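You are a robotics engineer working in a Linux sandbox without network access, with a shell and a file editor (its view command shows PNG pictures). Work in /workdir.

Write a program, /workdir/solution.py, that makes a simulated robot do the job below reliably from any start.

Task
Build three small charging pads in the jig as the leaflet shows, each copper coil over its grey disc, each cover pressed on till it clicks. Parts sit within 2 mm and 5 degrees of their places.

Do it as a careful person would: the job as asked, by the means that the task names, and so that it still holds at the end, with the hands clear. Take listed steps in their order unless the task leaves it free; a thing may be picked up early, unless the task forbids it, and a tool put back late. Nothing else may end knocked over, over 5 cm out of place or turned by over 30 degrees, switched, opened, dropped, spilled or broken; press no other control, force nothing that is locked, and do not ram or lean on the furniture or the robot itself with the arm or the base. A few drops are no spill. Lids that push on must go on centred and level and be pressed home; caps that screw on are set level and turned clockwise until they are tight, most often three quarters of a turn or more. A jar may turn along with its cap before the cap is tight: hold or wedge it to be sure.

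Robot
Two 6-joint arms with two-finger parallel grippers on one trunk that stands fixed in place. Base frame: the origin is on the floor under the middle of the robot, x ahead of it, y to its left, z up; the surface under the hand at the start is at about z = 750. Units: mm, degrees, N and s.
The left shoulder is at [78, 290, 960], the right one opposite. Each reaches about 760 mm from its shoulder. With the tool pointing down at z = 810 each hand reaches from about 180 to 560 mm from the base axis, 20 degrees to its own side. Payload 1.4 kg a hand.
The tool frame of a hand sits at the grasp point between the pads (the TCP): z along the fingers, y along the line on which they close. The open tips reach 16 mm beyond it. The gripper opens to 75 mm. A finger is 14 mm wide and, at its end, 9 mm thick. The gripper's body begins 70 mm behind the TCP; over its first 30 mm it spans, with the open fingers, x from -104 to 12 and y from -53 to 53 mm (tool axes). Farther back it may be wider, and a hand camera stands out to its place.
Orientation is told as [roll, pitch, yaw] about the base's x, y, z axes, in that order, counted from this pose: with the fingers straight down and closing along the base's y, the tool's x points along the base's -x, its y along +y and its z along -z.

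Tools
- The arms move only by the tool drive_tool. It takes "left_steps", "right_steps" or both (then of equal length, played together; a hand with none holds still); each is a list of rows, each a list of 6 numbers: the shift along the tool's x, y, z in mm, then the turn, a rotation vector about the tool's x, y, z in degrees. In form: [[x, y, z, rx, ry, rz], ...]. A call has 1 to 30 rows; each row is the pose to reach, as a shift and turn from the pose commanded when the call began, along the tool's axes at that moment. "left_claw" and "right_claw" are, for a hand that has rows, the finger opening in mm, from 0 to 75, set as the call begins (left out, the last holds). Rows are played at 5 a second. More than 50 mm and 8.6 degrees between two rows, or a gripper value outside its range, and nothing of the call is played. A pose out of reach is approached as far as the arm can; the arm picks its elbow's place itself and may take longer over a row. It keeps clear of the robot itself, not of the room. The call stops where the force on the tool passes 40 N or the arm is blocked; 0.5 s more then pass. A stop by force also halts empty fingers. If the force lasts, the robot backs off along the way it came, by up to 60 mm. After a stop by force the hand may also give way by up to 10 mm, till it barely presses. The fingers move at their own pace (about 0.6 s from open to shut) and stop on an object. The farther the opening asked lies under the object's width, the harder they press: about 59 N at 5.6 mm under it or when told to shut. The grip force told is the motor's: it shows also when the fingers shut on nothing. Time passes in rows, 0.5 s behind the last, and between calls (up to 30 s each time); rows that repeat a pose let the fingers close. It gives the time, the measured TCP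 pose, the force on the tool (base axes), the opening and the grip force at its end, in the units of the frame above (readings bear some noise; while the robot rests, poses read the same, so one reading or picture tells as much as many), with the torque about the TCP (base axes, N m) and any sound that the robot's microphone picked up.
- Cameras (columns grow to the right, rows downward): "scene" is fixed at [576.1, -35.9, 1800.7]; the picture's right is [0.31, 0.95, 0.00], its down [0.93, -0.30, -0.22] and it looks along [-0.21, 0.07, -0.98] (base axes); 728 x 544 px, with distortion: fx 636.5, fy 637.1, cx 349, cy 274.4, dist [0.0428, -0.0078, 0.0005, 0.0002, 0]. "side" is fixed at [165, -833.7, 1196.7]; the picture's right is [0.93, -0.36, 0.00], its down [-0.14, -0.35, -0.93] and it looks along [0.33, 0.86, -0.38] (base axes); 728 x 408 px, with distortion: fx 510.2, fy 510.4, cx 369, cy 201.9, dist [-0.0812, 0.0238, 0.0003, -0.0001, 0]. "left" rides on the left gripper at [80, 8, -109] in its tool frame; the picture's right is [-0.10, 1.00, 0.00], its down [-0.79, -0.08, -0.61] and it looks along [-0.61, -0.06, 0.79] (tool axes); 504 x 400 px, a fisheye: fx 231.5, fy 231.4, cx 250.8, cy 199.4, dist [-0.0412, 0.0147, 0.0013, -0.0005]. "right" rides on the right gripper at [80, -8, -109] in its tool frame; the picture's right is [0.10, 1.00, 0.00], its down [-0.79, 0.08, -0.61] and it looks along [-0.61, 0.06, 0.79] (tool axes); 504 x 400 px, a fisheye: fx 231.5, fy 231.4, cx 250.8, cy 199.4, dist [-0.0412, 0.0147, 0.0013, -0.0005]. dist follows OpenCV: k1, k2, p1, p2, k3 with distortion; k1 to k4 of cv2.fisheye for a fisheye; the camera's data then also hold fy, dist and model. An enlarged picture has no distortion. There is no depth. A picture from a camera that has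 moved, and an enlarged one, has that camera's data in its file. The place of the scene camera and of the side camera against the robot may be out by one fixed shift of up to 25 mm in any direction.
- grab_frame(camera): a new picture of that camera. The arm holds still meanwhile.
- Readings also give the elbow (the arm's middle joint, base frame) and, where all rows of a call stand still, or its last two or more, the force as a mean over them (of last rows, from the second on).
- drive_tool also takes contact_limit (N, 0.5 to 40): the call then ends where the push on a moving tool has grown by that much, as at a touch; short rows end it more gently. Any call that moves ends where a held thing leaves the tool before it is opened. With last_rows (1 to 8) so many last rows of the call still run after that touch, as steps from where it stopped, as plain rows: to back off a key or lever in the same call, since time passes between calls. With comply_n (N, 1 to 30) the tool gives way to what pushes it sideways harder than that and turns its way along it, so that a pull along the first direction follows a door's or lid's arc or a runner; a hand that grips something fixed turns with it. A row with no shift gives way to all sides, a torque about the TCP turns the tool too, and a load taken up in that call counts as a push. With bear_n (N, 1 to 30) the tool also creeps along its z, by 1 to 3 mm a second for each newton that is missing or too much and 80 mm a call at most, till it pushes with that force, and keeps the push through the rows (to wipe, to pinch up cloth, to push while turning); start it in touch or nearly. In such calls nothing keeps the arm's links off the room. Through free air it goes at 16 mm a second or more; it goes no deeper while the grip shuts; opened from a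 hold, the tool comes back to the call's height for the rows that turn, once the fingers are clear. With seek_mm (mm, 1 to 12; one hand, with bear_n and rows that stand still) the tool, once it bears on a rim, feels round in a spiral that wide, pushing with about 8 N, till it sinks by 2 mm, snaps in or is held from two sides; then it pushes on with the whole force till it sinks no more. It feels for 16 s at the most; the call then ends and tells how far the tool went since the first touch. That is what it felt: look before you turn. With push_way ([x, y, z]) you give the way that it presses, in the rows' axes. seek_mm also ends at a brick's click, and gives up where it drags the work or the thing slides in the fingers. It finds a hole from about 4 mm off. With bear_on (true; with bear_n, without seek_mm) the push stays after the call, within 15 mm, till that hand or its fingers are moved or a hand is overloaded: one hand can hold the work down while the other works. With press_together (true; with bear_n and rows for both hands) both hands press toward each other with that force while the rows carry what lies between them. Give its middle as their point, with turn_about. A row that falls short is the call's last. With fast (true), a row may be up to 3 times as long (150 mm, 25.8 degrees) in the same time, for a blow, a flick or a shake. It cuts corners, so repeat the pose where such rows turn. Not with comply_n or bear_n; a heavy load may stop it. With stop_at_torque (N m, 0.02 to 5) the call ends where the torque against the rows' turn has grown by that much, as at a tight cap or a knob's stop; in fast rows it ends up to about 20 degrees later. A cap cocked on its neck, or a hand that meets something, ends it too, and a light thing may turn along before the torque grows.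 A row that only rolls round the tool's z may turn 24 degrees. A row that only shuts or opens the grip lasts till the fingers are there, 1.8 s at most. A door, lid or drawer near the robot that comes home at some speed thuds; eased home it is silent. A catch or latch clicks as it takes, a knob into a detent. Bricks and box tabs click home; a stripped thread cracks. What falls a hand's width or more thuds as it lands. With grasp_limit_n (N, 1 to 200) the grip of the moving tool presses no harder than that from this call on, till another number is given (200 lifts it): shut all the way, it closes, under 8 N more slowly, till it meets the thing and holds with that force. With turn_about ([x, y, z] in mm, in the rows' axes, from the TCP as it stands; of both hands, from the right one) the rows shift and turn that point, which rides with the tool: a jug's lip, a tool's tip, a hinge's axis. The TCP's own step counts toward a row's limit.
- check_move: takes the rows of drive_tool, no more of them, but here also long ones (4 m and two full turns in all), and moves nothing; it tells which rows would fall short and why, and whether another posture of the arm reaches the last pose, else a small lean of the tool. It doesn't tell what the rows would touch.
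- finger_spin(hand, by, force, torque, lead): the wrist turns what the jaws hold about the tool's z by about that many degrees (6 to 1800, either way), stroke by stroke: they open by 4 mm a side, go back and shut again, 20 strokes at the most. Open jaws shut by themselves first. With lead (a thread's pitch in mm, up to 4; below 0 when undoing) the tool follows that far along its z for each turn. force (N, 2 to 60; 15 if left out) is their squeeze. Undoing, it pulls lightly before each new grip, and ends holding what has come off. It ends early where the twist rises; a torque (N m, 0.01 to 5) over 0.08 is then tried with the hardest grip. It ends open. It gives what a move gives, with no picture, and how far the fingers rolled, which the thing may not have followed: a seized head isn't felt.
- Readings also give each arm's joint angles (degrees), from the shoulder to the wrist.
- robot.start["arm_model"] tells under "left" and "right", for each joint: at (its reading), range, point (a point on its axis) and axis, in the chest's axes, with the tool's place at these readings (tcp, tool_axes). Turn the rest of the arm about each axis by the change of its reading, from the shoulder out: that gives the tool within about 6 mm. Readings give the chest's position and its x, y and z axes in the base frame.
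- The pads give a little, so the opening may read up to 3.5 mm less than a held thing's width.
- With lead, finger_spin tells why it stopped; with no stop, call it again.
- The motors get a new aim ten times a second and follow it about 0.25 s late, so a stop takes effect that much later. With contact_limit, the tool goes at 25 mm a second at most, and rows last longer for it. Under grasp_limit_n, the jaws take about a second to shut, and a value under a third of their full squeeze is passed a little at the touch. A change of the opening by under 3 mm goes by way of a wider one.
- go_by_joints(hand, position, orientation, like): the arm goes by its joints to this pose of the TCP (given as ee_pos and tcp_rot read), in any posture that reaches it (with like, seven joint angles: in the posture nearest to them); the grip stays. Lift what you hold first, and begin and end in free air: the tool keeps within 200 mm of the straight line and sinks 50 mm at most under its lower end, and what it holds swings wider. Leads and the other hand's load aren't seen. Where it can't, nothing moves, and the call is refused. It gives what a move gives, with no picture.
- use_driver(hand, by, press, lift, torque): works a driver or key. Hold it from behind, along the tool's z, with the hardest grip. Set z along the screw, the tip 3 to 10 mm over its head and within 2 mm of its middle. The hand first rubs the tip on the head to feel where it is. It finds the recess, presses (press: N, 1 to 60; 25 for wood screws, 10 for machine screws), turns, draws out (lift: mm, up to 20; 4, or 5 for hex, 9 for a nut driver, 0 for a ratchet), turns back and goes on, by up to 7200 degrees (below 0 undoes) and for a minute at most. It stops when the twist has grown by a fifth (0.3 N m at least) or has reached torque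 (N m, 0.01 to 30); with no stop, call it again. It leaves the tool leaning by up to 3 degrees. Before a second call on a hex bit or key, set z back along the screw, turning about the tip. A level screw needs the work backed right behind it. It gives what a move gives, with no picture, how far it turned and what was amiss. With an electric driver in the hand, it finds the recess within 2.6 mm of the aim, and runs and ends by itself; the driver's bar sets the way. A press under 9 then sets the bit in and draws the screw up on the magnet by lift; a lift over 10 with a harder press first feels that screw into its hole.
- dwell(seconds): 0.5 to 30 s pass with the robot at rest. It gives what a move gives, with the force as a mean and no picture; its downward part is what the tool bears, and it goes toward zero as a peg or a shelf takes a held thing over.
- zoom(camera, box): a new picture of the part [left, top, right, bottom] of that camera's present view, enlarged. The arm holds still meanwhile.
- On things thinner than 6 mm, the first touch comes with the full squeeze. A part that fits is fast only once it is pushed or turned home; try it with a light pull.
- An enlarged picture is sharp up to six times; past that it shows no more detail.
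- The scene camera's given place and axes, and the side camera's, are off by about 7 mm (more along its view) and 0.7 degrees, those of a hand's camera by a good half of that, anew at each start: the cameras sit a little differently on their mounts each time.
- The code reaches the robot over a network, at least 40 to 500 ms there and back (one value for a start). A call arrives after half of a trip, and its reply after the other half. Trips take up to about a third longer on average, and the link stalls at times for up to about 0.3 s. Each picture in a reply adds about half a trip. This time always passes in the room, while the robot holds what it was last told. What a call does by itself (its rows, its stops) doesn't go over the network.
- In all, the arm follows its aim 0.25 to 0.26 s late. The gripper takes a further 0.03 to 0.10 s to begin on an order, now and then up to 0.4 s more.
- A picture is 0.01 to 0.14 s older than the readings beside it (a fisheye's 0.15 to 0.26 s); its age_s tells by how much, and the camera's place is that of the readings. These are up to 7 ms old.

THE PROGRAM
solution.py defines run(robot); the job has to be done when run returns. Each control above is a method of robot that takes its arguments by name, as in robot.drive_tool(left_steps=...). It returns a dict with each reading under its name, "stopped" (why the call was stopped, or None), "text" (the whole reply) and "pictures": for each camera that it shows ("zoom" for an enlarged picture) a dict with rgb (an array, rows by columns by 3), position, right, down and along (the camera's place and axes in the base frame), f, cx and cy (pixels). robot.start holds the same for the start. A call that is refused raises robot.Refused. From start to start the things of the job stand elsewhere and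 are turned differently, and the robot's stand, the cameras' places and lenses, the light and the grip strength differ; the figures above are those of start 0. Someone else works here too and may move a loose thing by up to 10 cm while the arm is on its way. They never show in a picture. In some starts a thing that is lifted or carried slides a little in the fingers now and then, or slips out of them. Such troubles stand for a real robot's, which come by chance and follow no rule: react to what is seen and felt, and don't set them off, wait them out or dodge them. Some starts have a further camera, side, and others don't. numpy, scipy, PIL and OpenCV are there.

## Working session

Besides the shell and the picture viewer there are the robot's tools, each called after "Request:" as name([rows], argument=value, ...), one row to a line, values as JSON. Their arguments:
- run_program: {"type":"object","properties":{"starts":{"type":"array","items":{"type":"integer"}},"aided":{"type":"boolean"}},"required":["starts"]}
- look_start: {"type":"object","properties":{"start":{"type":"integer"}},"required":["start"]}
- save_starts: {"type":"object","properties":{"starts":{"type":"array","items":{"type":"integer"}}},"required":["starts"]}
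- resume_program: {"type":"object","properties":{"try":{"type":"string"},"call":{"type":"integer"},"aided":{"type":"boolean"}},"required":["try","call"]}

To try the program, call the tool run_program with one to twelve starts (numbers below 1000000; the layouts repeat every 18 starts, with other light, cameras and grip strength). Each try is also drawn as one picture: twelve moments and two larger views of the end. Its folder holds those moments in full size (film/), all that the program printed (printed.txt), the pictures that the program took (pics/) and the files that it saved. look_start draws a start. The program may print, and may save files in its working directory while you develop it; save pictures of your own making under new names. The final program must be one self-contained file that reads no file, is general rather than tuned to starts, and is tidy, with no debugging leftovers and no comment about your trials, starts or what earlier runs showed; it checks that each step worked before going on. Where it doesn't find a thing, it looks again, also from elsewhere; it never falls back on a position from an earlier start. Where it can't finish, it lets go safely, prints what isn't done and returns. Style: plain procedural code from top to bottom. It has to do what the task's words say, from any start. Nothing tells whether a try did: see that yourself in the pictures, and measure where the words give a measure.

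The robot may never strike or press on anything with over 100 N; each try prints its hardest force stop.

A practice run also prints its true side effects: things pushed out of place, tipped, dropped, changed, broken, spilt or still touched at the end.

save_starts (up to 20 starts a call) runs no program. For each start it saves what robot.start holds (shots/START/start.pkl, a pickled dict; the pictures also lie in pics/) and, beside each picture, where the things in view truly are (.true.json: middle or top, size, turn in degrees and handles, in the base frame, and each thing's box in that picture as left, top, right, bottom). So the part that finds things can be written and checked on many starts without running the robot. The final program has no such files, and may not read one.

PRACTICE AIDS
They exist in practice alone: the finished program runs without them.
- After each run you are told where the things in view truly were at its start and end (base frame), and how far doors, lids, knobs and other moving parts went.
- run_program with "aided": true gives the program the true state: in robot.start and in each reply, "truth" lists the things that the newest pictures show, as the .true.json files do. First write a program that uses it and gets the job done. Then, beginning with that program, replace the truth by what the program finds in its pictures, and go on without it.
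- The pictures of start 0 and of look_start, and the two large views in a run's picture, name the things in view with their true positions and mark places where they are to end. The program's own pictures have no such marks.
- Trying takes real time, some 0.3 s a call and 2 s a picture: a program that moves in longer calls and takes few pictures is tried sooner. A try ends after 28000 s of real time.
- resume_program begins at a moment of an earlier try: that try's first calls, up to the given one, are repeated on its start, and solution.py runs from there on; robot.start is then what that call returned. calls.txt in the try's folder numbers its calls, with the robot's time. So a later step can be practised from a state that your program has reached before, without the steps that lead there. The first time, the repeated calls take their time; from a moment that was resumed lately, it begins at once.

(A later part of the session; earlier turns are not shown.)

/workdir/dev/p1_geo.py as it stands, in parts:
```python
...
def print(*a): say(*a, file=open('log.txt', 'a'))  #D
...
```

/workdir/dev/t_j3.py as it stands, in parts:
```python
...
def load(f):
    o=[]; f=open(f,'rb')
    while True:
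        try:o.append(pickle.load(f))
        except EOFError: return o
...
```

```bash
cd /workdir; cat > dev/t_seq.py <<'EOF'
import sys,glob,json,cv2,numpy as np
d='/workdir/runs/'+sys.argv[1]; lo,hi=int(sys.argv[2]),int(sys.argv[3]); cols=int(sys.argv[4]); size=int(sys.argv[5]); which=sys.argv[6] if len(sys.argv)>6 else 'w'
F=sorted((int(f.split('/')[-1].split('_')[0]),f) for f in glob.glob(d+'/pics/*_zoom.json'))
ims=[]
for k,f in F:
    if not lo<=k<=hi: continue
    j=json.load(open(f))
    if (j['f']<600)!=(which=='w'): continue
    print(k,np.round(j['position'],1),np.round(j['along'],2),round(j['f']))
    im=cv2.resize(cv2.imread(f[:-4]+'png'),(size,size),interpolation=cv2.INTER_AREA); cv2.putText(im,'#%d'%k,(4,16),0,0.55,(0,255,255),2); ims.append(im)
while len(ims)%cols: ims.append(0*ims[0])
cv2.imwrite('/workdir/a.png',np.vstack([np.hstack(ims[i:i+cols]) for i in range(0,len(ims),cols)]))
EOF
cat runs/037_start127/pics/705_zoom.json | head -c 600; echo; python dev/t_seq.py 037_start127 520 710 7 220
```

```text
{"position": [604.3, -382.3, 928.7], "right": [-0.8869, -0.2312, -0.4], "down": [-0.4262, 0.7431, 0.5157], "along": [0.178, 0.6279, -0.7576], "f": 654.4, "cx": 247.7, "cy": 284.1, "age_s": 0.231}
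521 [ 286.7 -114.4  929. ] [ 0.74  0.04 -0.67] 246
525 [ 285.3 -114.6  897.1] [ 0.74  0.04 -0.68] 246
528 [ 287.8 -113.1  891.5] [ 0.74  0.04 -0.67] 246
531 [ 287.3 -112.9  891.4] [ 0.74  0.05 -0.67] 246
534 [ 286.4 -113.6  891.1] [ 0.74  0.04 -0.67] 246
537 [ 285.5 -113.9  885.3] [ 0.73  0.04 -0.68] 246
542 [ 284.9 -115.8  911. ] [ 0.73  0.03 -0.68] 246
547 [416.9 108.7 935.7] [ 0.72 -0.09 -0.69] 246
550 [415.2 107.9 899.1] [ 0.72 -0.09 -0.69] 246
553 [413.3 109.6 878. ] [ 0.72 -0.1  -0.68] 246
556 [413.8 109.2 881.7] [ 0.72 -0.1  -0.68] 246
559 [414.  107.9 881.4] [ 0.73 -0.1  -0.68] 246
562 [413.5 108.8 881.1] [ 0.72 -0.1  -0.68] 246
565 [413.5 108.2 878.5] [ 0.72 -0.09 -0.69] 246
568 [415.4 108.5 881.7] [ 0.73 -0.1  -0.68] 246
571 [414.7 108.6 882. ] [ 0.72 -0.1  -0.68] 246
574 [414.8 108.2 881.9] [ 0.72 -0.1  -0.68] 246
578 [414.5 108.4 902.2] [ 0.72 -0.09 -0.69] 246
582 [416.  108.4 941.5] [ 0.72 -0.1  -0.68] 246
584 [414.1 108.  895.4] [ 0.72 -0.09 -0.69] 246
587 [413.2 108.8 877.1] [ 0.72 -0.1  -0.68] 246
590 [414.1 108.9 880.6] [ 0.72 -0.1  -0.68] 246
594 [413.8 109.2 905.3] [ 0.72 -0.1  -0.68] 246
597 [282.6  90.  928.3] [ 0.74 -0.1  -0.67] 246
600 [283.3  89.4 900.2] [ 0.73 -0.1  -0.67] 246
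603 [284.3  89.9 893.1] [ 0.73 -0.1  -0.68] 246
606 [283.5  90.4 888.3] [ 0.72 -0.09 -0.69] 246
612 [284.8  92.4 915.2] [ 0.73 -0.09 -0.68] 246
617 [ 386.4 -217.2  916.2] [ 0.17 -0.82 -0.54] 246
619 [ 389.  -216.1  875.7] [ 0.17 -0.83 -0.54] 246
622 [ 392.  -216.3  861.5] [ 0.16 -0.83 -0.54] 246
626 [ 391.2 -216.3  887.9] [ 0.16 -0.83 -0.54] 246
629 [289.8  87.3 914.7] [ 0.84  0.03 -0.54] 246
633 [292.4  86.8 882.1] [ 0.84  0.03 -0.54] 246
636 [294.3  89.3 877.3] [ 0.85  0.03 -0.53] 246
639 [293.2  88.  872.6] [ 0.84  0.03 -0.54] 246
642 [294.3  88.6 873.5] [ 0.84  0.03 -0.54] 246
645 [292.6  87.  872. ] [ 0.84  0.03 -0.54] 246
648 [294.3  86.7 873.9] [ 0.84  0.04 -0.53] 246
654 [293.3  85.5 895.4] [ 0.84  0.04 -0.54] 246
657 [ 531.9 -390.5  948.7] [-0.17  0.59 -0.79] 246
659 [ 534.3 -391.2  911.1] [-0.17  0.58 -0.8 ] 246
662 [ 533.7 -392.4  897.5] [-0.17  0.58 -0.8 ] 246
665 [ 532.9 -392.6  895.9] [-0.17  0.58 -0.8 ] 246
670 [ 533.4 -392.7  921. ] [-0.16  0.58 -0.8 ] 246
673 [328.5 -16.  947.6] [ 0.6   0.05 -0.8 ] 246
676 [327.8 -16.1 915.5] [ 0.6   0.04 -0.8 ] 246
679 [329.2 -15.4 908.2] [ 0.6   0.05 -0.8 ] 246
682 [329.  -15.  908.4] [ 0.6   0.05 -0.8 ] 246
688 [328.5 -15.4 932.8] [ 0.6   0.05 -0.8 ] 246
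691 [ 625.9 -377.1  937.2] [ 0.18  0.63 -0.75] 246
693 [ 627.2 -378.3  907.8] [ 0.17  0.63 -0.76] 246
696 [ 623.6 -379.3  892.5] [ 0.19  0.63 -0.75] 246
704 [ 604.3 -382.3  928.7] [ 0.18  0.63 -0.76] 246
```

View /workdir/a.png

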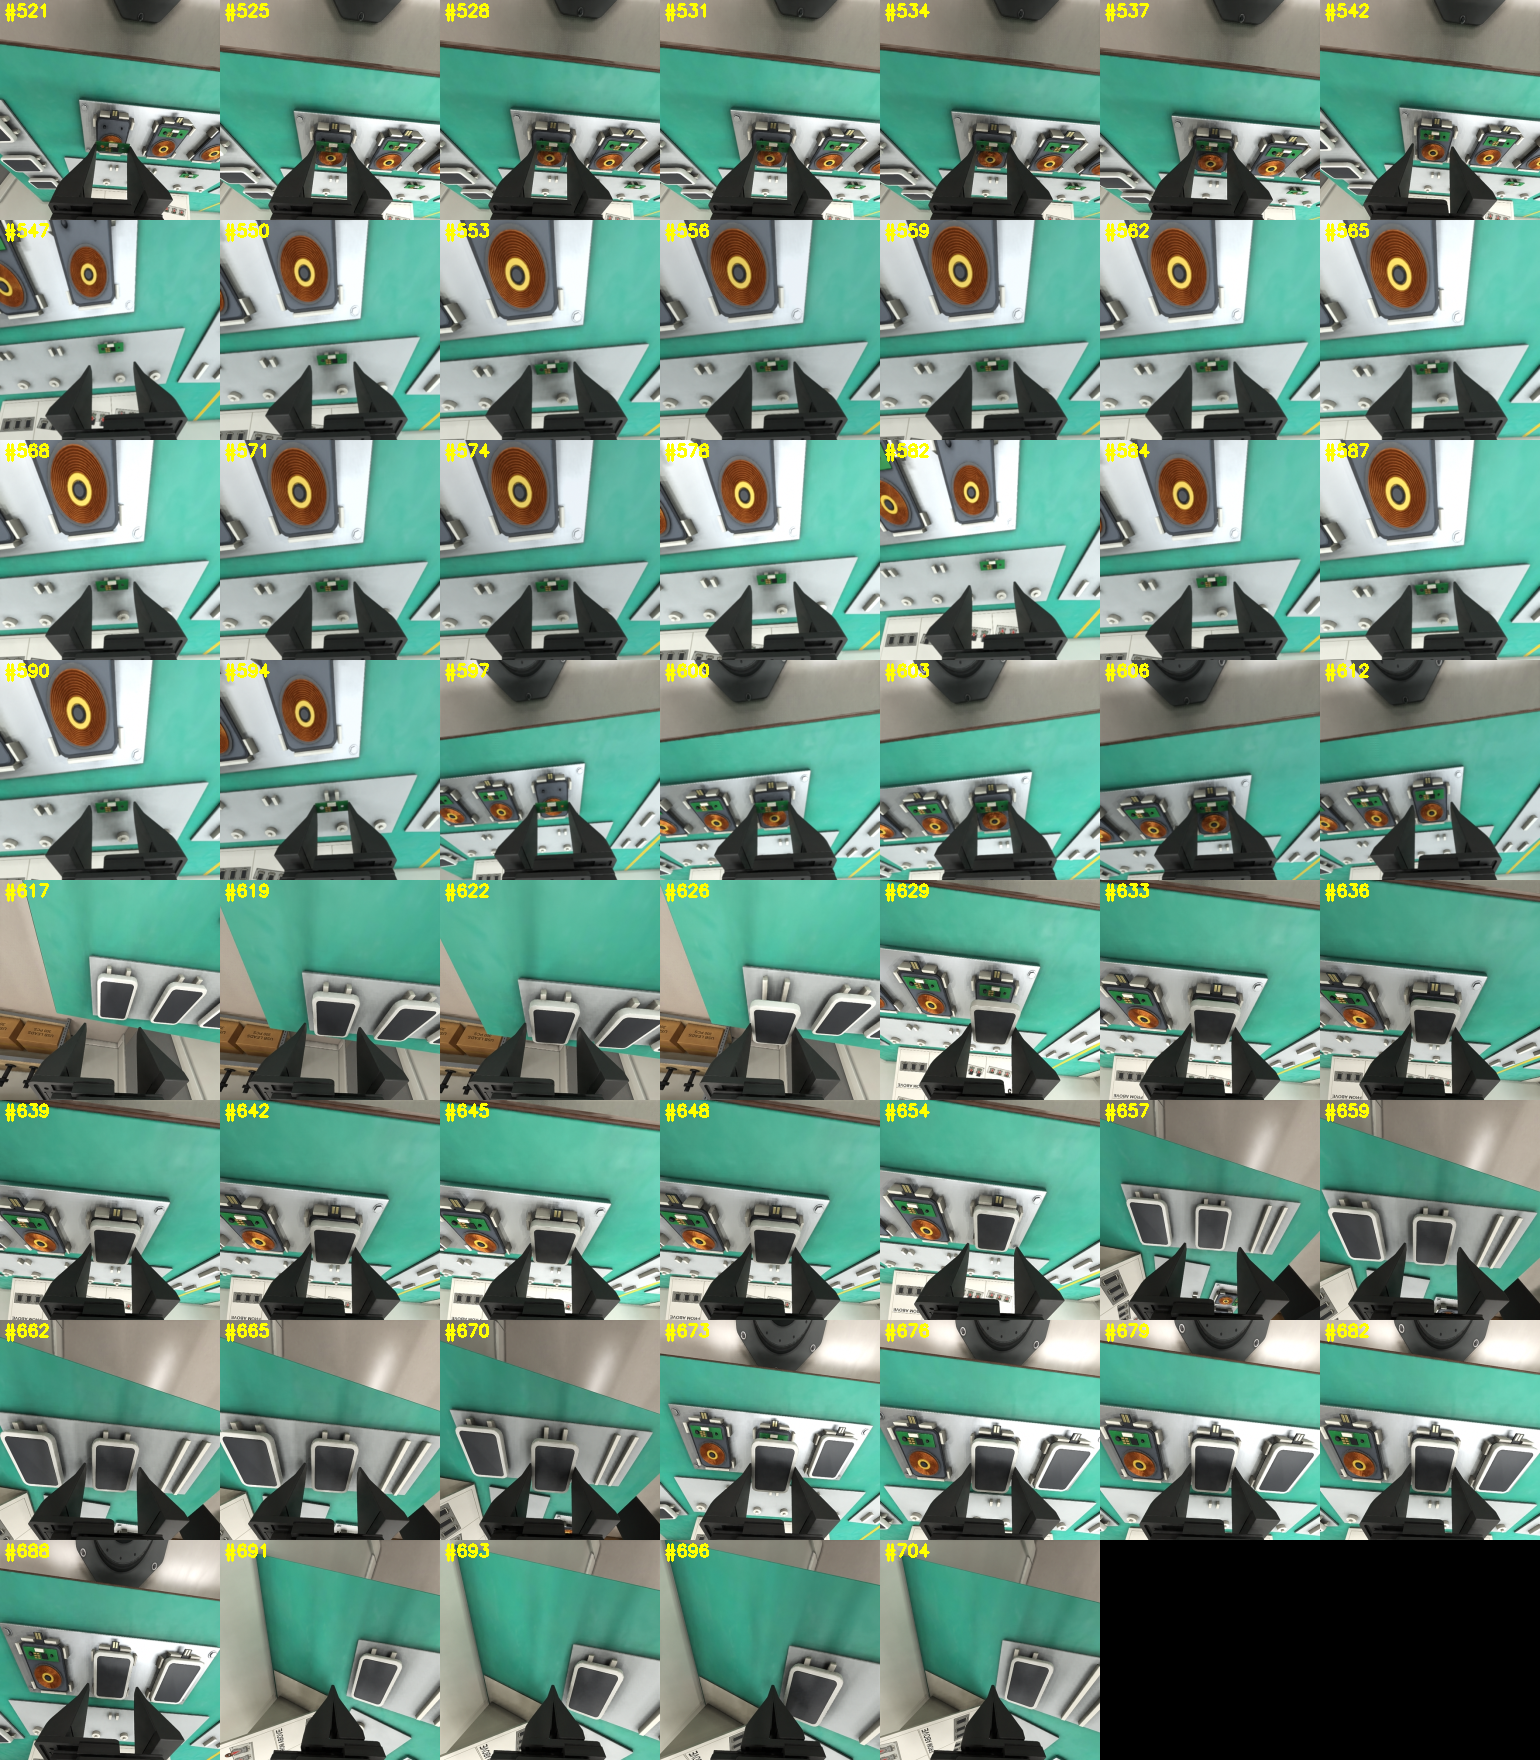

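```bash
cd /workdir; cat dev/p2_vis.py | sed -n 1,400p
```

```text
# ---------------------------------------------------------------- matching models to pictures
# A body is a dict with a model, its pose T and sigma, how far T may be off (0 where it is fixed).

def cam_pose(pic):
    R = np.array([pic['right'], pic['down'], pic['along']], float).T
    return pose(pic['position'], turn(turn_vector(R)))


def pixels(pic, Q):
    """Pixels of points given in the camera's frame."""
    z = np.maximum(Q[..., 2], 1.0)
    return np.stack([pic['cx'] + pic['f'] * Q[..., 0] / z, pic['cy'] + pic['f'] * Q[..., 1] / z], -1)


def sample(img, U):
    U = np.asarray(U, np.float32)
    return cv2.remap(img, U[..., 0].copy(), U[..., 1].copy(), cv2.INTER_LINEAR, borderMode=cv2.BORDER_REPLICATE)


def without_windings(img):
    """The picture with its copper evened out, so that no winding passes for a coil's rim."""
    copper = np.float32(img[..., 0] - img[..., 1] > 0.2 * img[..., 0] + 4)
    copper = cv2.erode(cv2.dilate(copper, np.ones((5, 5))), np.ones((7, 7)))
    share = cv2.GaussianBlur(copper, (0, 0), 3)[..., None] + 1e-6
    even = cv2.GaussianBlur(img * copper[..., None], (0, 0), 3) / share
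    return np.where(copper[..., None], even, img)


def slopes(pic):
    if 'slopes' not in pic:
        img = cv2.GaussianBlur(np.sqrt(without_windings(pic['rgb'].astype(np.float32)) + 10) * 20, (0, 0), 0.8)
        pic['slopes'] = cv2.Scharr(img, -1, 1, 0) / 32, cv2.Scharr(img, -1, 0, 1) / 32
    return pic['slopes']


def hidden(body, eye, P):
    """Which points P lie behind the body's solids as seen from eye."""
    m, back = body['model'], inv(body['T'])
    P, eye = apply(back, P), apply(back, eye)
    V = eye - P
    V /= np.linalg.norm(V, axis=1, keepdims=True)
    to_ball = m['balls'][:, None, :3] - P
    along, radius = (to_ball * V).sum(2), m['balls'][:, 3:]
    passes = (along > -radius) & ((to_ball ** 2).sum(2) - along ** 2 < radius ** 2)
    out = np.zeros(len(P), bool)
    for k in np.flatnonzero(passes.any(1)):
        near, planes = passes[k], m['solids'][k]['planes']
        rate = V[near] @ planes[:, :3].T
        t = (planes[:, 3] - 0.02 - P[near] @ planes[:, :3].T) / np.where(np.abs(rate) < 1e-9, 1e-9, rate)
        ends = np.array([np.where(rate <= -1e-9, t, 0.1).max(1).clip(0.1), np.where(rate > -1e-9, t, 1e9).min(1)])
        blocked = ends[0] < ends[1]
        for x, y, r in m['solids'][k]['holes']:
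            blocked &= np.linalg.norm(P[near, :2] + ends[..., None] * V[near, :2] - (x, y), axis=2).max(0) > r
        out[near] |= blocked
    return out


def outline(pic, C, body, others):
    """The body's edge points that show from camera pose C: places, pixels, outward normals, weights, tones."""
    m = body['model']
    B = inv(C) @ body['T']
    V = inv(B)[:3, 3] - m['P']
    V /= np.linalg.norm(V, axis=1, keepdims=True)
    f1, f2 = (V * m['N1']).sum(1), (V * m['N2']).sum(1)
    crease = (m['N1'] * m['N2']).sum(1) < 0.8
    Q = apply(B, m['P'])
    U = pixels(pic, Q)
    keep = ((f1 * f2 < 0) | (crease & (f1 > 0.08) & (f2 > 0.08))) & (Q[:, 2] > 20) & (m['W'] > 0)
    keep &= (U > 3).all(1) & (U < np.array(pic['rgb'].shape[1::-1]) - 4).all(1) & (Q[:, 2] < pic['f'] * 1.1)
    i = np.flatnonzero(keep)
    P = apply(body['T'], m['P'])
    for other in others:
        if len(i):
            i = i[~hidden(other, C[:3, 3], P[i])]
    T = pixels(pic, Q[i] + 0.1 * m['D'][i] @ B[:3, :3].T) - U[i]
    size = np.linalg.norm(T, axis=1) + 1e-9
    N = np.c_[-T[:, 1], T[:, 0]] / size[:, None]
    rim = (f1 * f2 < 0)[i, None]
    N1, N2 = m['N1'][i], m['N2'][i]
    drop = np.round(N1[:, 2:] - N2[:, 2:])
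    out = np.where(rim, N1 + N2, (N2 - N1) * np.where(drop < 0, -1, 1))
    N[((pixels(pic, Q[i] + 0.1 * out @ B[:3, :3].T) - U[i]) * N).sum(1) < 0] *= -1
    return P[i], U[i], N, m['W'][i] * np.minimum(1, size * 10 / 3), np.where(rim, m['tone'][i], np.abs(drop))


def edge_peaks(pic, U, N, tone, reach, keep=4):
    """Offsets along the normals N of the strongest picture edges near U, and their strengths (0 to 1)."""
    s = np.arange(-reach, reach + 1, dtype=np.float32)
    T = np.c_[N[:, 1], -N[:, 0]]
    X = U[:, None] + s[None, :, None] * N[:, None]
    gx, gy = (sum(sample(g, X + k * T[:, None]) for k in (-1.5, 0, 1.5)) / 3 for g in slopes(pic))
    across = gx * N[:, None, :1] + gy * N[:, None, 1:]
    g = np.sqrt((across ** 2).mean(2))
    wrong = (across * tone[:, None]).sum(2)[:, 1:-1] > 0
    skew = np.sqrt(((gx * T[:, None, :1] + gy * T[:, None, 1:]) ** 2).mean(2))
    a, b, c = g[:, :-2], g[:, 1:-1], g[:, 2:]
    clear = np.maximum(b - 1.5 * skew[:, 1:-1] - 0.5, 0)
    power = np.where((b > a) & (b >= c) & ~wrong, clear / (clear + 4), 0)
    at = s[1:-1] + 0.5 * (a - c) / np.minimum(a - 2 * b + c, -1e-6) * (power > 0)
    best = np.argsort(-power * np.exp(-0.3 * (s[1:-1] / reach) ** 2), 1)[:, :keep]
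    return np.take_along_axis(at, best, 1), np.take_along_axis(power, best, 1)


def fit(pics, C, cam_sigma, bodies, widths, guess=None, hiders=()):
    """Moves the camera pose C and copies of the bodies till their edges lie on the picture's edges.

    A body marked held rides with the camera, and one may bring its own pics. Returns the camera pose and the
    copies, each with seen (how much edge is in view), match (0 to 1) and left (the sigma that remains).
    """
    start, bodies, C0 = bodies, [dict(b, seen=0.0, match=0.0, left=b['sigma']) for b in bodies], C
    sigma = np.concatenate([cam_sigma] + [b['sigma'] for b in bodies]).astype(float)
    free = np.flatnonzero(sigma > 0)
    x, left = np.zeros(len(sigma)), np.zeros(len(sigma))
    if guess:
        bodies = [dict(b, T=other['T']) for b, other in zip(bodies, guess)]
        x[6:] = np.concatenate([gap(a['T'], b['T']) for a, b in zip(start, bodies)]) * (sigma[6:] > 0)
    for width in widths:
        rows = []
        for k, b, view in [(k, b, view) for k, b in enumerate(bodies) for view in b.get('pics', pics)]:
            P, U, N, weight, tone = outline(view, C, b, [*bodies, *hiders])
            if len(P):
                Q = apply(inv(C), P)
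                G = np.c_[N, -(N * Q[:, :2]).sum(1) / Q[:, 2]] * (view['f'] / Q[:, 2:]) @ C[:3, :3].T
                J = np.zeros((len(P), len(sigma)))
                J[:, 6 + 6 * k:12 + 6 * k] = np.c_[G, np.radians(np.cross(P - b['T'][:3, 3], G))]
                if not b.get('held'):
                    J[:, :6] = -np.c_[G, np.radians(np.cross(P - C[:3, 3], G))]
                at, power = edge_peaks(view, U, N, tone, int(2.5 * width + 2))
                rows.append((J[:, free], at, power, weight, np.full(len(P), k)))
        if not rows:
            break
        J, at, power, weight, owner = (np.concatenate(r) for r in zip(*rows))
        d = np.zeros(len(free))
        for w in np.geomspace(width, max(0.8, width / 2), 6):
            pull = power * np.exp(-0.5 * ((at - (J @ d)[:, None]) / w) ** 2)
            trust = weight * pull.sum(1) / (pull.sum(1) + 0.3) / (3 * w * w)
            aim = (pull * at).sum(1) / (pull.sum(1) + 1e-9)
            H = (J.T * trust) @ J + np.diag(sigma[free] ** -2.0)
            d = np.linalg.solve(H, J.T @ (trust * aim) - x[free] / sigma[free] ** 2)
        x[free] += d
        left[free] = np.sqrt(np.diag(np.linalg.inv(H)))
        C = nudged(C0, x[:6])
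        hit = (power * np.exp(-0.5 * ((at - (J @ d)[:, None]) / 1.2) ** 2)).max(1)
        for k, b in enumerate(bodies):
            own = slice(6 + 6 * k, 12 + 6 * k)
            b['T'] = (C @ inv(C0) if b.get('held') else np.eye(4)) @ nudged(start[k]['T'], x[own])
            b['left'] = left[own].copy()
            b['seen'] = weight[owner == k].sum()
            b['match'] = (weight * hit)[owner == k].sum() / (b['seen'] + 1e-9)
    return C, bodies


def overall_match(bodies):
    bodies = [b for b in bodies if not b.get('held')]
    return sum(b['match'] * b['seen'] for b in bodies) / (sum(b['seen'] for b in bodies) + 10)


def edge_maps(pic, cell):
    """Edge strength on a grid of cell pixels: 16 directions in which the picture darkens, then 8 of either sign."""
    if ('maps', cell) not in pic:
        gx, gy = (g @ np.float32([0.7, 0.15, 0.15]) for g in slopes(pic))
        size = np.hypot(gx, gy) + 1e-6
        g = np.maximum(size - 1, 0)
        g /= g + 5
        maps = []
        for a in np.arange(16) * np.pi / 8:
            along = np.maximum(-(gx * np.float32(np.cos(a)) + gy * np.float32(np.sin(a))) / size, 0)
            maps.append(cv2.dilate(g * along ** 12, np.ones((cell + 1, cell + 1), np.uint8)))
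        maps += [np.maximum(maps[k], maps[k + 8]) for k in range(8)]
        maps = np.array([cv2.GaussianBlur(m, (0, 0), 0.5 * cell)[::cell, ::cell] for m in maps])
        pic['maps', cell] = maps - maps.mean((1, 2), keepdims=True)
    return pic['maps', cell]


def probes(pic, C, bodies, others, count):
    """An even choice of the edge points that show, and the edge map that belongs to each."""
    P, _, N, W, tone = (np.concatenate(r) for r in zip(*(outline(pic, C, b, others) for b in bodies)))
    if len(P) == 0:
        return P, np.zeros(0, int)
    pick = np.unique(np.searchsorted(np.cumsum(W), np.linspace(0, W.sum() * 0.999, count)))
    bins = np.round(np.arctan2(N[:, 1], N[:, 0]) * 8 / np.pi).astype(int)
    return P[pick], np.where(tone[:, 0] == 0, 16 + bins % 8, (bins + 8 * (tone[:, 0] < 0)) % 16)[pick]


def best_shifts(pic, cell, U, bins, reach):
    """Shifts in pixels, up to reach, at which the points U fall on edges, as (score, shift)."""
    maps = edge_maps(pic, cell)
    ru, rv = np.ceil(np.array(reach) / cell).astype(int)
    score = np.zeros((2 * rv + 1, 2 * ru + 1), np.float32)
    for k, (u, v) in zip(bins, np.round(U / cell).astype(int) - (ru, rv)):
        patch = maps[k, max(v, 0):max(v + 2 * rv + 1, 0), max(u, 0):max(u + 2 * ru + 1, 0)]
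        score[max(-v, 0):, max(-u, 0):][:patch.shape[0], :patch.shape[1]] += patch
    top = (score == cv2.dilate(score, np.ones((3, 3), np.uint8))) & (score > max(0.55 * score.max(), 0))
    return [(score[v, u] / len(U), np.array([u - ru, v - rv]) * cell) for v, u in zip(*np.nonzero(top))]


def distinct(found, apart, count):
    """The best few of (score, place, value) whose places differ."""
    kept = []
    for item in sorted(found, key=lambda f: -f[0]):
        if len(kept) < count and all(np.abs(item[1] - other[1]).sum() > apart for other in kept):
            kept.append(item)
    return [value for _, _, value in kept]


def likely_cameras(pic, C, bodies, degrees, count=3):
    """Camera poses within about so many degrees of C from which the bodies' edges fall on the picture's."""
    P, bins = probes(pic, C, [b for b in bodies if not b.get('held')], bodies, 350)
    if len(P) < 10:
        return []
    mid = P[np.argsort(np.linalg.norm(P - C[:3, 3], axis=1))[:len(P) * 2 // 3]].mean(0)
    ray = mid - C[:3, 3]
    reach = np.radians(degrees) * pic['f'] * 1.2
    steps = np.linspace(-1, 1, 3 if degrees < 9 else 5) * degrees
    found = []
    for roll, closer in itertools.product(0.5 * steps, 0.008 * steps):
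        K = nudged(C, np.r_[closer * ray, roll * ray / np.linalg.norm(ray)])
        for score, shift in best_shifts(pic, 4, pixels(pic, apply(inv(K), P)), bins, (reach, reach)):
            found.append((score, shift, (K, shift)))
    out = []
    for K, shift in distinct(found, 5, count):
        q = apply(inv(K), mid)
        way = K[:3, :2] @ shift * q[2] / pic['f']
        swing = np.cross(mid + way - K[:3, 3], mid - K[:3, 3]) / (q @ q)
        out.append(nudged(K, np.r_[-0.5 * way, 0.5 * np.degrees(swing)]))
    return out


def refit(pics, C, body, hiders, starts=(), reach=0, allowed=None, count=5, level=UP):
    """Fits of one body, best first: from where it is taken to be and from places around the poses starts.

    These places lie up to reach away, across the direction level. Poses seen edge-on or not allowed are left out.
    """
    def sound(T):
        ray = C[:3, 3] - T[:3, 3]
        return ray @ T[:3, 2] > 0.22 * np.linalg.norm(ray) and (not allowed or allowed(T))

    pic, found = pics[0], []
    for T in starts:
        moved, q = dict(body, T=T), apply(inv(C), T[:3, 3])
        P, bins = probes(pic, C, [moved], hiders + [moved], 150)
        if len(P) > 20:
            for score, shift in best_shifts(pic, 2, pixels(pic, apply(inv(C), P)), bins, [reach * pic['f'] / q[2]] * 2):
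                ray = C[:3, :3] @ (q + np.r_[shift * q[2] / pic['f'], 0])
                place = pose(C[:3, 3] + ray * ((T[:3, 3] - C[:3, 3]) @ level) / (ray @ level), T[:3, :3])
                if sound(place):
                    found.append((score, np.r_[place[:3, 3], 12 * T[:3, :2].ravel()], place))
    fits = [fit(pics, C, np.zeros(6), [dict(body, T=T)], (6, 4, 2.5, 1.5, 1, 1), hiders=hiders)[1][0]
            for T in [body['T']] + distinct(found, 3, count)]
    for b in fits:
        b['score'] = b['match'] * b['seen'] / (b['seen'] + 10) + 0.03 * (b is fits[0])
    return sorted((b for b in fits if sound(b['T'])), key=lambda b: -b['score'])


# ---------------------------------------------------------------- the view from above

AREA_X, AREA_Y, SCALE = (190, 750), (-540, 540), 1.5
TRAY_SIGMA, PART_SIGMA = (2, 2, 0, 0, 0, 0.4), (2, 2, 0, 0, 0, 1.0)
STRAY_SIGMA, SEATED_SIGMA = (3, 3, 3, 6, 6, 4.0), (0.6, 0.6, 0.3, 0.4, 0.4, 1.0)


def overhead(robot):
    """One straight-down picture of the work area, put together from enlarged views of the scene camera."""
    scene = robot.start['pictures']['scene']
    eye, size = np.array(scene['position'], float), np.array(scene['rgb'].shape[1::-1])
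    top = dict(position=eye, right=(0, 1, 0), down=(1, 0, 0), along=(0, 0, -1), f=SCALE * (eye[2] - RESTING),
               cx=SCALE * (eye[1] - AREA_Y[0]), cy=SCALE * (eye[0] - AREA_X[0]))
    x, y = np.meshgrid(np.arange(*AREA_X, 1 / SCALE), np.arange(*AREA_Y, 1 / SCALE), indexing='ij')
    P = np.stack([x, y, np.full_like(x, RESTING)], -1)
    total, weight = np.zeros(P.shape, np.float32), np.full(x.shape + (1,), 1e-6, np.float32)
    for strip in np.array_split(P[::20, ::20], 2, 0):
        for patch in np.array_split(strip, 3, 1):
            U = pixels(scene, apply(inv(cam_pose(scene)), patch.reshape(-1, 3)))
            half = np.minimum((np.ptp(U, axis=0) + 24) / size, 1).max() * size / 2
            mid = np.clip((U.min(0) + U.max(0)) / 2, half, size - half)
            pic = robot.zoom(camera='scene', box=np.r_[mid - half, mid + half].tolist())['pictures']['zoom']
            U = pixels(pic, apply(inv(cam_pose(pic)), P))
            inside = np.minimum(U, np.array(pic['rgb'].shape[1::-1]) - 1 - U).min(2, keepdims=True).clip(0) ** 3
            total += sample(pic['rgb'], U) * inside
            weight += inside
    return dict(top, rgb=(total / weight).astype(np.uint8))


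def likely_poses(top, C, stock, yaws, count, z=RESTING):
    """Where on the table a group of (kind, pose in the group) may lie, best first."""
    x, found = np.mean(AREA_X), []
    for y, yaw in itertools.product((-300, 0, 300), yaws):
        bodies = [dict(model=MODELS[kind], T=flat(x, y, z, yaw) @ T) for kind, T in stock]
        P, bins = probes(top, C, bodies, bodies, 60 + 60 * min(len(stock), 4))
        reach = np.array([170, np.ptp(AREA_X) / 2]) * SCALE
        for score, shift in best_shifts(top, 3, pixels(top, apply(inv(C), P)), bins, reach):
            way = C[:3, :2] @ shift * (C[2, 3] - z) / top['f']
            found.append((score, way + (x, y, 0), flat(*(way + (x, y, z)), yaw)))
    return distinct(found, 12, count)


def find_fixture(top, C, kind, stock, known):
    """The best fit of a fixture and its parts, away from the known bodies: the camera's pose and the new bodies."""
    group = [(kind, np.eye(4))] + stock
    yaws = np.arange(-20, 21, 2) if 'rack' in kind else np.arange(-9, 10, 1.5)
    fits = []
    places = [T for T in likely_poses(top, C, group, yaws, 8)
              if all(np.linalg.norm((b['T'] - T)[:2, 3]) > 60 for b in known)]
    for T in places[:3]:
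        bodies = [dict(kind=k, model=MODELS[k], T=T @ slot, sigma=np.zeros(6)) for k, slot in group]
        K, bodies = fit([top], C, (10, 10, 2 if known else 20, 0, 0, 2), bodies, (6, 4, 3, 2, 1))
        level = raised(C, K[2, 3] - C[2, 3])
        fits.append((level, [dict(b, T=level @ inv(K) @ b['T']) for b in bodies]))
    return max(fits, key=lambda f: overall_match(f[1]), default=(C, []))


def colours(pic, C, T, P):
    """The colours that the picture shows at the points P of a thing at T."""
    return np.log(sample(pic['rgb'], pixels(pic, apply(inv(C) @ T, P))[None])[0] + 25.0)


def inner_colours(pic, C, kind, T):
    return colours(pic, C, T, MODELS[kind]['P'][::3] * (0.72, 0.72, 1))


def likeness(pic, C, part, T):
    """How well the colours within the part's outline at T suit those it had on its tray, from 0 to 1."""
    change = np.median(np.abs(inner_colours(pic, C, part['kind'], T) - part['colours']), axis=0).max()
    return np.exp(-(change / 0.6) ** 2)


def is_overturned(part):
    return part['model'] is not MODELS[part['kind']]


def shows_its_side(pic, C, part):
    """Whether the picture suits the side that a board is taken to show: its back is plain and its face is not."""
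    shades = colours(pic, C, part['T'], list(itertools.product(range(-5, 6), range(-8, 9), [1.4])))
    plain = np.ptp(np.percentile(shades, (8, 92), axis=0), axis=0).max() < 0.3
    return part['kind'] != 'board' or plain == is_overturned(part)


def refit_part(pics, C, part, *search):
    """Fits of a loose part as refit gives them; those of a board with either side up."""
    sides = [part['kind']] + ['overturned board'] * (part['kind'] == 'board')
    fits = [b for side in sides for b in refit(pics, C, dict(part, model=MODELS[side]), *search)]
    return sorted((b for b in fits if shows_its_side(pics[0], C, b)), key=lambda b: -b['score'])


def from_above(top, first, C, part, allowed, reach):
    """Places at any turn, within reach of where the part last was, that show its shape and colour, best first.

    Except on its tray's own places, the picture there must differ from the first one.
    """
    yaws, tilts = ([0], [25, 42]) if part['kind'] in ROUND else (range(0, 360, 8), [])
    starts = [S for yaw in yaws for S in tilted(flat(*part['T'][:2, 3], TABLE + 12, yaw), tilts)]
    tray = part['tray']
    slots = np.array([(tray['T'] @ slot)[:2, 3] for kind, slot in tray['slots'] if kind == part['kind']])

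    def likely(T):
        now, before = (inner_colours(pic, C, part['kind'], T) for pic in (top, first))
        changed = np.median(np.abs(now - before).max(1)) > 0.12 or np.linalg.norm(slots - T[:2, 3], axis=1).min() < 14
        return changed and allowed(T) and likeness(top, C, part, T) > 0.3

    fits = refit_part([top], C, dict(part, sigma=np.array(STRAY_SIGMA)), [], starts, reach, likely, 16)
    found = [(b['score'] * likeness(top, C, part, b['T']), b['T'][:2, 3], b['T']) for b in fits]
    print('  above', [('%.2f %.2f' % (b['score'], likeness(top, C, part, b['T'])) + ' back' * is_overturned(b), b['T'][:2, 3].round().tolist(), round(tilt_of(b['T']))) for b in distinct([(f[0], f[1], b) for f, b in zip(found, fits)], 20, 4)])  #D
    return distinct([f for f in found if f[0] > 0.2], 20, 3)


def survey(top):
    """The fixtures and parts as bodies, and the scene camera's pose; no bodies where a fixture is not found."""
    C, bodies = cam_pose(top), []
    pickle.dump({k: v for k, v in top.items() if isinstance(k, str)}, open('top.pkl', 'wb'))  #D
    for kind, stock in STOCK:
        C, group = find_fixture(top, C, kind, stock, bodies)
        print('survey', kind, '%.2f' % overall_match(group), group[0]['T'][:3, 3], '%.1f' % yaw_of(group[0]['T']), C[:3, 3], np.array([b['match'] for b in group]))  #D
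        if overall_match(group) < 0.25:
            return [], C
        group[0]['slots'] = stock
        group[0]['T'] = raised(group[0]['T'], 2 * (kind == 'jig'))
        group[0]['sigma'] = np.zeros(6) if kind == 'jig' else np.array(TRAY_SIGMA)
        for part in group[1:]:
            part.update(sigma=np.array(PART_SIGMA), tray=group[0], stocked=True,
                        colours=inner_colours(top, C, part['kind'], part['T']))
        bodies += group
    return bodies, C


def follow_tray(top, C, tray, bodies):
    """Moves a tray and the parts still on it in the map, if the picture shows it somewhere else."""
    group = [tray] + [b for b in bodies if b.get('tray') is tray and b['stocked']]
    stock = [(b['kind'], inv(tray['T']) @ b['T']) for b in group[1:]]
    found = find_fixture(top, C, tray['kind'], stock, [b for b in bodies if 'slots' in b and b is not tray])[1]
    if overall_match(found) > 0.35:
        d = gap(tray['T'], found[0]['T'])
        print('  tray', tray['kind'], '%.2f' % overall_match(found), d)  #D
        if 5 < np.hypot(d[0], d[1]) + 2 * abs(d[5]) < 200:
            for old, new in zip(group, found):
                old['T'] = flat(*new['T'][:2, 3], old['T'][2, 3], yaw_of(new['T']))
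                old['sigma'] = np.array(TRAY_SIGMA if old is tray else PART_SIGMA)
```

```bash
cd /workdir; cat dev/p1_geo.py | sed -n 1,280p; cat dev/build.sh; ls dev
```

```text
"""Builds three charging pads in the jig: shells, ferrite discs, coils, circuit boards, then covers.

The scene camera gives a map of the table. The hand cameras match edge models of the things against their
pictures, which tells where the hand truly is and how a part sits in it. Units are mm, degrees and N.
"""
import itertools
import time
import pickle  #D

import cv2
import numpy as np

np.set_printoptions(precision=2, suppress=True, linewidth=220)  #D
say = print  #D
def print(*a): say(*a, file=open('log.txt', 'a'))  #D
# ---------------------------------------------------------------- poses

UP = np.array([0.0, 0.0, 1.0])
POINTING_DOWN = np.diag([-1.0, 1.0, -1.0])


def pose(p=(0, 0, 0), R=None):
    T = np.eye(4)
    T[:3, 3] = p
    if R is not None:
        T[:3, :3] = R
    return T


def turn(v):
    """Rotation matrix of a rotation vector in degrees."""
    return cv2.Rodrigues(np.radians(np.asarray(v, float)))[0]


def turn_vector(R):
    return np.degrees(cv2.Rodrigues(np.ascontiguousarray(R))[0].ravel())


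def flat(x, y, z, yaw=0):
    return pose((x, y, z), turn((0, 0, yaw)))


def inv(T):
    return pose(-T[:3, :3].T @ T[:3, 3], T[:3, :3].T)


def apply(T, P):
    return np.asarray(P, float) @ T[:3, :3].T + T[:3, 3]


def gap(A, B):
    """Shift and turn from pose A to pose B, in the axes both are given in."""
    return np.concatenate([B[:3, 3] - A[:3, 3], turn_vector(B[:3, :3] @ A[:3, :3].T)])


def nudged(T, d):
    return pose(T[:3, 3] + d[:3], turn(d[3:]) @ T[:3, :3])


def raised(T, height):
    return pose(T[:3, 3] + height * UP, T[:3, :3])


def yaw_of(T):
    return np.degrees(np.arctan2(T[1, 0], T[0, 0]))


def tilt_of(T):
    return np.degrees(np.arccos(np.clip(T[2, 2], -1, 1)))


def tilted(T, tilts):
    """The pose T and copies of it tipped all round by each of the angles tilts."""
    ways = [(tilt, a) for tilt in tilts for a in np.radians(range(0, 360, 90 if tilt < 15 else 45))]
    return [T] + [nudged(T, tilt * np.array([0, 0, 0, np.cos(a), np.sin(a), 0])) for tilt, a in ways]


def tool_axes(angles):
    """The tool's axes for the robot's [roll, pitch, yaw]."""
    roll, pitch, yaw = angles
    return turn((0, 0, yaw)) @ turn((0, pitch, 0)) @ turn((roll, 0, 0)) @ POINTING_DOWN


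def tool_angles(T):
    R = T[:3, :3] @ POINTING_DOWN
    return np.degrees([np.arctan2(R[2, 1], R[2, 2]), -np.arcsin(R[2, 0]), np.arctan2(R[1, 0], R[0, 0])])


# ---------------------------------------------------------------- edge models

ANY, DARK, LIGHT, REDDER = (0, 0, 0), (-1, -1, -1), (1, 1, 1), (1, 0, 0)


def ring(r, z, x=0.0, y=0.0, n=32):
    a = np.arange(n) * 2 * np.pi / n
    return np.c_[x + r * np.cos(a), y + r * np.sin(a), np.full(n, z)]


def rounded(hx, hy, r, z, n=3):
    out = []
    for k, (sx, sy) in enumerate(((1, 1), (-1, 1), (-1, -1), (1, -1))):
        a = (k + np.arange(n + 1) / n) * np.pi / 2
        out.append(np.c_[sx * (hx - r) + r * np.cos(a), sy * (hy - r) + r * np.sin(a), np.full(n + 1, z)])
    return np.vstack(out)


def square(x0, x1, y0, y1, z):
    y0, y1 = sorted((y0, y1))
    return np.array([[x0, y0, z], [x1, y0, z], [x1, y1, z], [x0, y1, z]], float)


def solid(*rings, weight=1.0, tone=ANY, foot=True, holes=()):
    """A convex body through stacked rings of equally many corners, with upright holes (x, y, radius).

    tone is the colour it is expected to have over its background; foot tells whether its lowest edge shows.
    """
    V = np.array(rings)
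    n = V.shape[1]
    side = np.cross(np.roll(V[1:], -1, 1) - V[:-1], V[1:] - np.roll(V[:-1], -1, 1))
    side /= np.linalg.norm(side, axis=2, keepdims=True)
    up = np.tile(UP, (1, n, 1))
    faces = np.concatenate([-up, side, up])
    around = np.concatenate([V, np.roll(V, -1, 1), faces[:-1], faces[1:]], 2)[0 if foot else 1:]
    upright = np.concatenate([V[:-1], V[1:], side, np.roll(side, 1, 1)], 2)
    planes = np.r_[np.c_[side.reshape(-1, 3), (side * V[:-1]).sum(2).ravel()],
                   [[0, 0, -1, -V[0, 0, 2]], [0, 0, 1, V[-1, 0, 2]]]]
    mid = V.mean((0, 1))
    return dict(edges=np.r_[around.reshape(-1, 12), upright.reshape(-1, 12)], planes=planes, weight=weight,
                tone=tone, ball=np.r_[mid, np.linalg.norm(V - mid, axis=2).max()], holes=holes)


def bore(x, y, r, z):
    """The two rims of a hole through a plate of thickness z."""
    edges = []
    for height, face in ((0, -UP), (z, UP)):
        loop = ring(r, height, x, y, 20)
        inward = np.cross(UP, np.roll(loop, -1, 0) - loop)
        edges.append(np.c_[loop, np.roll(loop, -1, 0), inward / np.linalg.norm(inward[0]), np.tile(face, (20, 1))])
    return dict(edges=np.vstack(edges), weight=1.0, tone=ANY)


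def plate(*rings, holes, **looks):
    return [solid(*rings, holes=holes, **looks)] + [bore(*hole, rings[-1][0, 2]) for hole in holes]


def block(x0, x1, y0, y1, z0, z1, **looks):
    return solid(square(x0, x1, y0, y1, z0), square(x0, x1, y0, y1, z1), **looks)


def post(r, z0, z1, chamfer, x, y, **looks):
    return solid(ring(r, z0, x, y, 16), ring(r, z1 - 1, x, y, 16), ring(r - chamfer, z1, x, y, 16), **looks)


def mark(loop, tone=ANY):
    """An outline on a top face."""
    out = 0.001 * np.cross(np.roll(loop, -1, 0) - loop, UP)
    return dict(edges=np.c_[loop, np.roll(loop, -1, 0), out + UP, out - UP], weight=1.0, tone=tone)


def contour(points, outward):
    """A dark silhouette line of a finger as the hand's camera sees it."""
    P = np.array(points, float)
    facing, out = np.tile([0.6, 0, -0.8], (len(P) - 1, 1)), 0.001 * np.array(outward)
    return dict(edges=np.c_[P[:-1], P[1:], out + facing, out - facing], weight=1.0, tone=DARK)


def model(pieces, step=1.5, unseen=()):
    """Points along the pieces' edges, with direction, both face normals, weight and tone.

    unseen are boxes that the fingers must keep clear of but the pictures are not matched to.
    """
    E = np.vstack([p['edges'] for p in pieces])
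    W = np.concatenate([np.full(len(p['edges']), p['weight']) for p in pieces])
    tone = np.vstack([np.tile(p['tone'], (len(p['edges']), 1)) for p in pieces])
    D = E[:, 3:6] - E[:, :3]
    L = np.linalg.norm(D, axis=1)
    n = np.maximum(1, np.round(L / step).astype(int))
    k = np.repeat(np.arange(len(E)), n)
    t = np.concatenate([(np.arange(i) + 0.5) / i for i in n])
    solids = [p for p in pieces if 'planes' in p]
    return dict(P=E[k, :3] + t[:, None] * D[k], D=(D / L[:, None])[k], N1=E[k, 6:9], N2=E[k, 9:12],
                W=(W * np.minimum(1, L / step))[k], tone=tone[k],
                solids=solids, balls=np.array([p['ball'] for p in solids]).reshape(-1, 4),
                bulk=[p['planes'] for p in solids + [block(*box) for box in unseen]])


# ---------------------------------------------------------------- the things
# A part's frame lies in the middle of its underside, with x along a pad's length and the tab at -x.
# A tray's frame lies at the height on which its parts rest.

TABLE, RESTING = 750.0, 766.0
FLOOR, POST_X, PINS_X, PEGS_X = 3.9, 10.45, -24.55, 30.1
NESTS = (100, 0, -100)
ROUND, SMALL = ('disc', 'coil'), ('disc', 'coil', 'board')
FINGERTIP = np.array([[7.0, 0, 17.2], [-4.9, 0, 17.2]])


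def wall(sides, chamfers):
    sides = np.array(sides, float)
    return solid(square(*sides, -9.9), square(*sides, 3.1), square(*sides + 1.35 * np.array(chamfers), 4.7))


def nest(y):
    pieces = [block(-35.6, 35.6, y - 20.7, y + 20.7, -9.9, 0), wall((39.35, 43.4, y - 22, y + 22), (1, 0, 0, 0))]
    for s in (1, -1):
        pieces.append(wall((-43.4, -39.35, y + 7 * s, y + 22 * s), (0, -1, 0, 0)))
        pieces += [wall((x, x + 14, y + 28.45 * s, y + 32.4 * s), (0, 0, s, 0)) for x in (-36, 22)]
    return pieces


def peg(y):
    return [post(4.05, 0, 6.1, 1, PEGS_X, y, foot=False),
            solid(ring(10.95, -10.4, PEGS_X, y, 16), ring(10.95, 0, PEGS_X, y, 16), weight=0.4)]


def rack(rails):
    return model([mark(square(-140, 140, -52.6, 52.6, -10.9), REDDER)], 2,
                 [(-140, 140, -52.6, 52.6, -16, -11)] + [(*rail, -11, 0) for rail in rails])


def washer(profile, hole):
    return plate(*(ring(r, z, n=48) for r, z in profile), holes=[(0, 0, hole)])


def finger_bulk(s):
    rings = [square(x, 7.8, 0, s * t, z) for x, t, z in ((-52, 27, -66), (-24, 7.5, -10), (-5, 2.5, 16))]
    return [solid(rings[0], rings[1], weight=0), solid(rings[1], rings[2], weight=0)]


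def finger_outline(s):
    return [contour([(7, 0, 16), (-4.9, 0, 15.6), (-24, 0, -10), (-31.8, 0, -25)], (0, -s, 0)),
            contour([(7, 0, 16), (7, 1.2 * s, 16)], (0.6, 0, 0.8)),
            contour([(7.8, 3.1 * s, 13), (7.8, 7.5 * s, -12), (7.8, 14.9 * s, -30)], (0, s, 0))]


BARE_BOARD = plate(*(square(-8.35, 8.35, -21.95, 21.95, z) for z in (0, 1.4)), holes=[(0, 14.05, 2), (0, -14.05, 3)])
MODELS = {
    'jig': model([mark(square(-55.5, 55.05, -154.35, 154.35, -9.9), REDDER)] + sum(map(nest, NESTS), []), 2,
                 [(-55, 55, -154, 154, -18, -12)]),
    'peg board': model([mark(square(-64.8, 64.8, -224.85, 224.85, -10.4), REDDER)]
                       + sum(map(peg, range(-190, 191, 76)), []), 2,
                       [(-65, 65, -225, 225, -16, -11)] + [(-54, -41, y - 12, y + 12, -11, 0) for y in NESTS]),
    'shell rack': rack([(x - 20, x + 20, y - 3.5, y + 3.5) for x in (-100, 0, 100) for y in (-22.5, 22.5)]),
    'cover rack': rack([(x + s - 3, x + s + 3, -47, 47) for x in (-100, 0, 100) for s in (-13, 13)]),
    'shell': model([solid(rounded(38.9, 28.05, 9, 0), rounded(38.9, 28.05, 9, 2.55), tone=DARK),
                    mark(rounded(36.5, 25.55, 6.75, 3), LIGHT), block(-50.85, -38.9, -4.95, 4.95, 0, 2.6, tone=DARK),
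                    mark(square(-50.4, -42.9, 0.75, 3.1, 2.63), LIGHT),
                    mark(square(-50.4, -42.9, -3.1, -0.75, 2.63), LIGHT),
                    post(4.35, FLOOR, 9.9, 0.95, POST_X, 0, tone=DARK),
                    post(1.4, FLOOR, 9.35, 1, PINS_X, 14, tone=DARK),
                    post(2.4, FLOOR, 9.35, 1, PINS_X, -14, tone=DARK)]),
    'disc': model(washer([(21.93, 0), (22.57, 0.46), (22.57, 1.55), (21.93, 2.01)], 5.35)),
    'coil': model(washer([(19.62, 0), (20.03, 0.87), (19.62, 1.73)], 5.1) + [mark(ring(8.6, 1.76, n=24), LIGHT)]),
    'board': model(BARE_BOARD + [block(-8.1, -3.9, -5.5, 5.5, 1.43, 4.3, tone=REDDER),
                                 block(-2, 6, 0, 8, 1.43, 2.8, tone=DARK)], 1),
    'overturned board': model(BARE_BOARD + [block(3.9, 8.1, -5.5, 5.5, -2.9, -0.03, weight=0.3)], 1),
    'cover': model([solid(rounded(39.1, 27.9, 8.8, 0), rounded(39.1, 27.9, 8.8, 8.4), rounded(38.85, 27.65, 8.55, 9.8)),
                    mark(rounded(34.05, 23, 4.85, 9.83), DARK)]),
}
FINGER_BULKS = {s: model(finger_bulk(s), 50) for s in (1, -1)}
PALM = model([block(-104, 12, -53, 53, -100, -65, weight=0)], 50)
FINGER_OUTLINES = {s: model(finger_outline(s), 1) for s in (1, -1)}

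# What each fixture looks like, and the parts it is stocked with.
STOCK = [
    ('peg board', [('disc', flat(PEGS_X, y, 0)) for y in (190, 114, 38)]
     + [('coil', flat(PEGS_X, y, 0)) for y in (-190, -114, -38)] + [('board', flat(-47.4, y, 0)) for y in NESTS]),
    ('jig', []),
    ('cover rack', [('cover', flat(x, 0, 0, 90)) for x in (-100, 0, 100)]),
    ('shell rack', [('shell', flat(x, 0, 0, 90)) for x in (-100, 0, 100)]),
]


#!/bin/bash
cd /workdir/dev
if [ "$1" = final ]; then cat p1_geo.py p2_vis.py p3_arm.py p4_job.py | grep -v '  #D$' | python -c "
import sys,re
s=re.sub(r'\n{4,}','\n\n\n',sys.stdin.read()); print(s.rstrip())" > ../solution.py
else cat p1_geo.py p2_vis.py p3_arm.py p4_job.py > ../solution.py; fi
cd .. && python -c "import solution" && wc -l solution.py
an1.py
an2.py
an3.py
an4.py
an5.py
base.py
big.py
build.sh
bund.py
cal.json
cal.py
dbg.py
ed.py
eng.py
ep.sh
fl.sh
g1.py
g2.py
g3.py
g4.py
g5.py
geo.py
kin.py
lg.sh
mkres.py
p1_geo.py
p1_geo_033.txt
p2_029.txt
p2_vis.py
p2_vis_033.txt
p3_020.txt
p3_028.txt
p3_029.txt
p3_arm.py
p3_arm_033.txt
p3_old.txt
p4_020.txt
p4_028.txt
p4_029.txt
p4_job.py
p4_job_033.txt
p4_old.txt
plot.py
rect.py
seg.sh
show.py
sm.sh
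sol_026.txt
sol_035.txt
t_around.py
t_col.py
t_elbow.py
t_empty.py
t_far.py
t_grip.py
t_held.py
t_hook.py
t_insp.py
t_insp2.py
t_j2.py
t_j3.py
t_joint.py
t_lost.py
t_plain.py
t_plan.py
t_search.py
t_seq.py
t_show.py
t_stat.py
t_steep.py
t_stray.py
t_survey.py
t_tip.py
t_turn.py
t_two.py
t_ver.py
top.pkl
x1.py
x2.py
x3.py
x4.py
x5.py
x6.py
```

Request:
save_starts(starts=[127])

```text
shots/127: start.pkl, pics/000_scene.true.json, pics/000_right.true.json, pics/000_left.true.json, pics/000_side.true.json
```

```bash
cd /workdir; cat dev/t_far.py | head -40; ls runs/037_start127/pics | head -20; cat runs/037_start127/pics/00[1-3]*.json | cut -c1-300
```

```text
from t_plan import *
def ok(arm,T,least):
    if np.linalg.norm(apply(T,(-45,0,-240))[:2]-arm['points'][0,:2])>570: return False
    arm['limits'][0,2]=least-6; q,short=posture(arm,raised(T,12)); return short<.5 and q[2]>least
for k,kind in ((3,'cover'),(14,'cover'),(13,'shell'),(7,'shell'),(16,'shell')):
    cell=world(k); p=sorted([b for b in cell['bodies'] if b['kind']==kind],key=lambda b:b['T'][0,3])[2]; arm=cell['arms'][int(p['T'][1,3]<0)]
    for least in (33,24):
      s=''
      for skew in (0,8,16,24):
        best=None
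        for roll in range(0,24):
            for pitch,S,a,b in itertools.product((10,0,25,-12),like_turns(arm,kind,p['T'],[0]),(1,-1),(1,-1)):
                if ok(arm,p['T']@S@grip_pose(kind,pitch,skew*a,roll*b),least): best=(roll,pitch); break
            if best: break
        s+=' skew %d: %s'%(skew,best)
      print(k,kind,least,s)
000_left.json
000_left.png
000_right.json
000_right.png
000_scene.json
000_scene.png
000_side.json
000_side.png
003_zoom.json
003_zoom.png
004_zoom.json
004_zoom.png
005_zoom.json
005_zoom.png
006_zoom.json
006_zoom.png
007_zoom.json
007_zoom.png
009_zoom.json
009_zoom.png
{"position": [230.1, 150.1, 1775.4], "right": [-0.4818, -0.8763, 0.0], "down": [-0.841, 0.4625, -0.2808], "along": [0.2461, -0.1353, -0.9598], "f": 1387.4, "cx": 23.5, "cy": 302.4, "age_s": 0.091}
```

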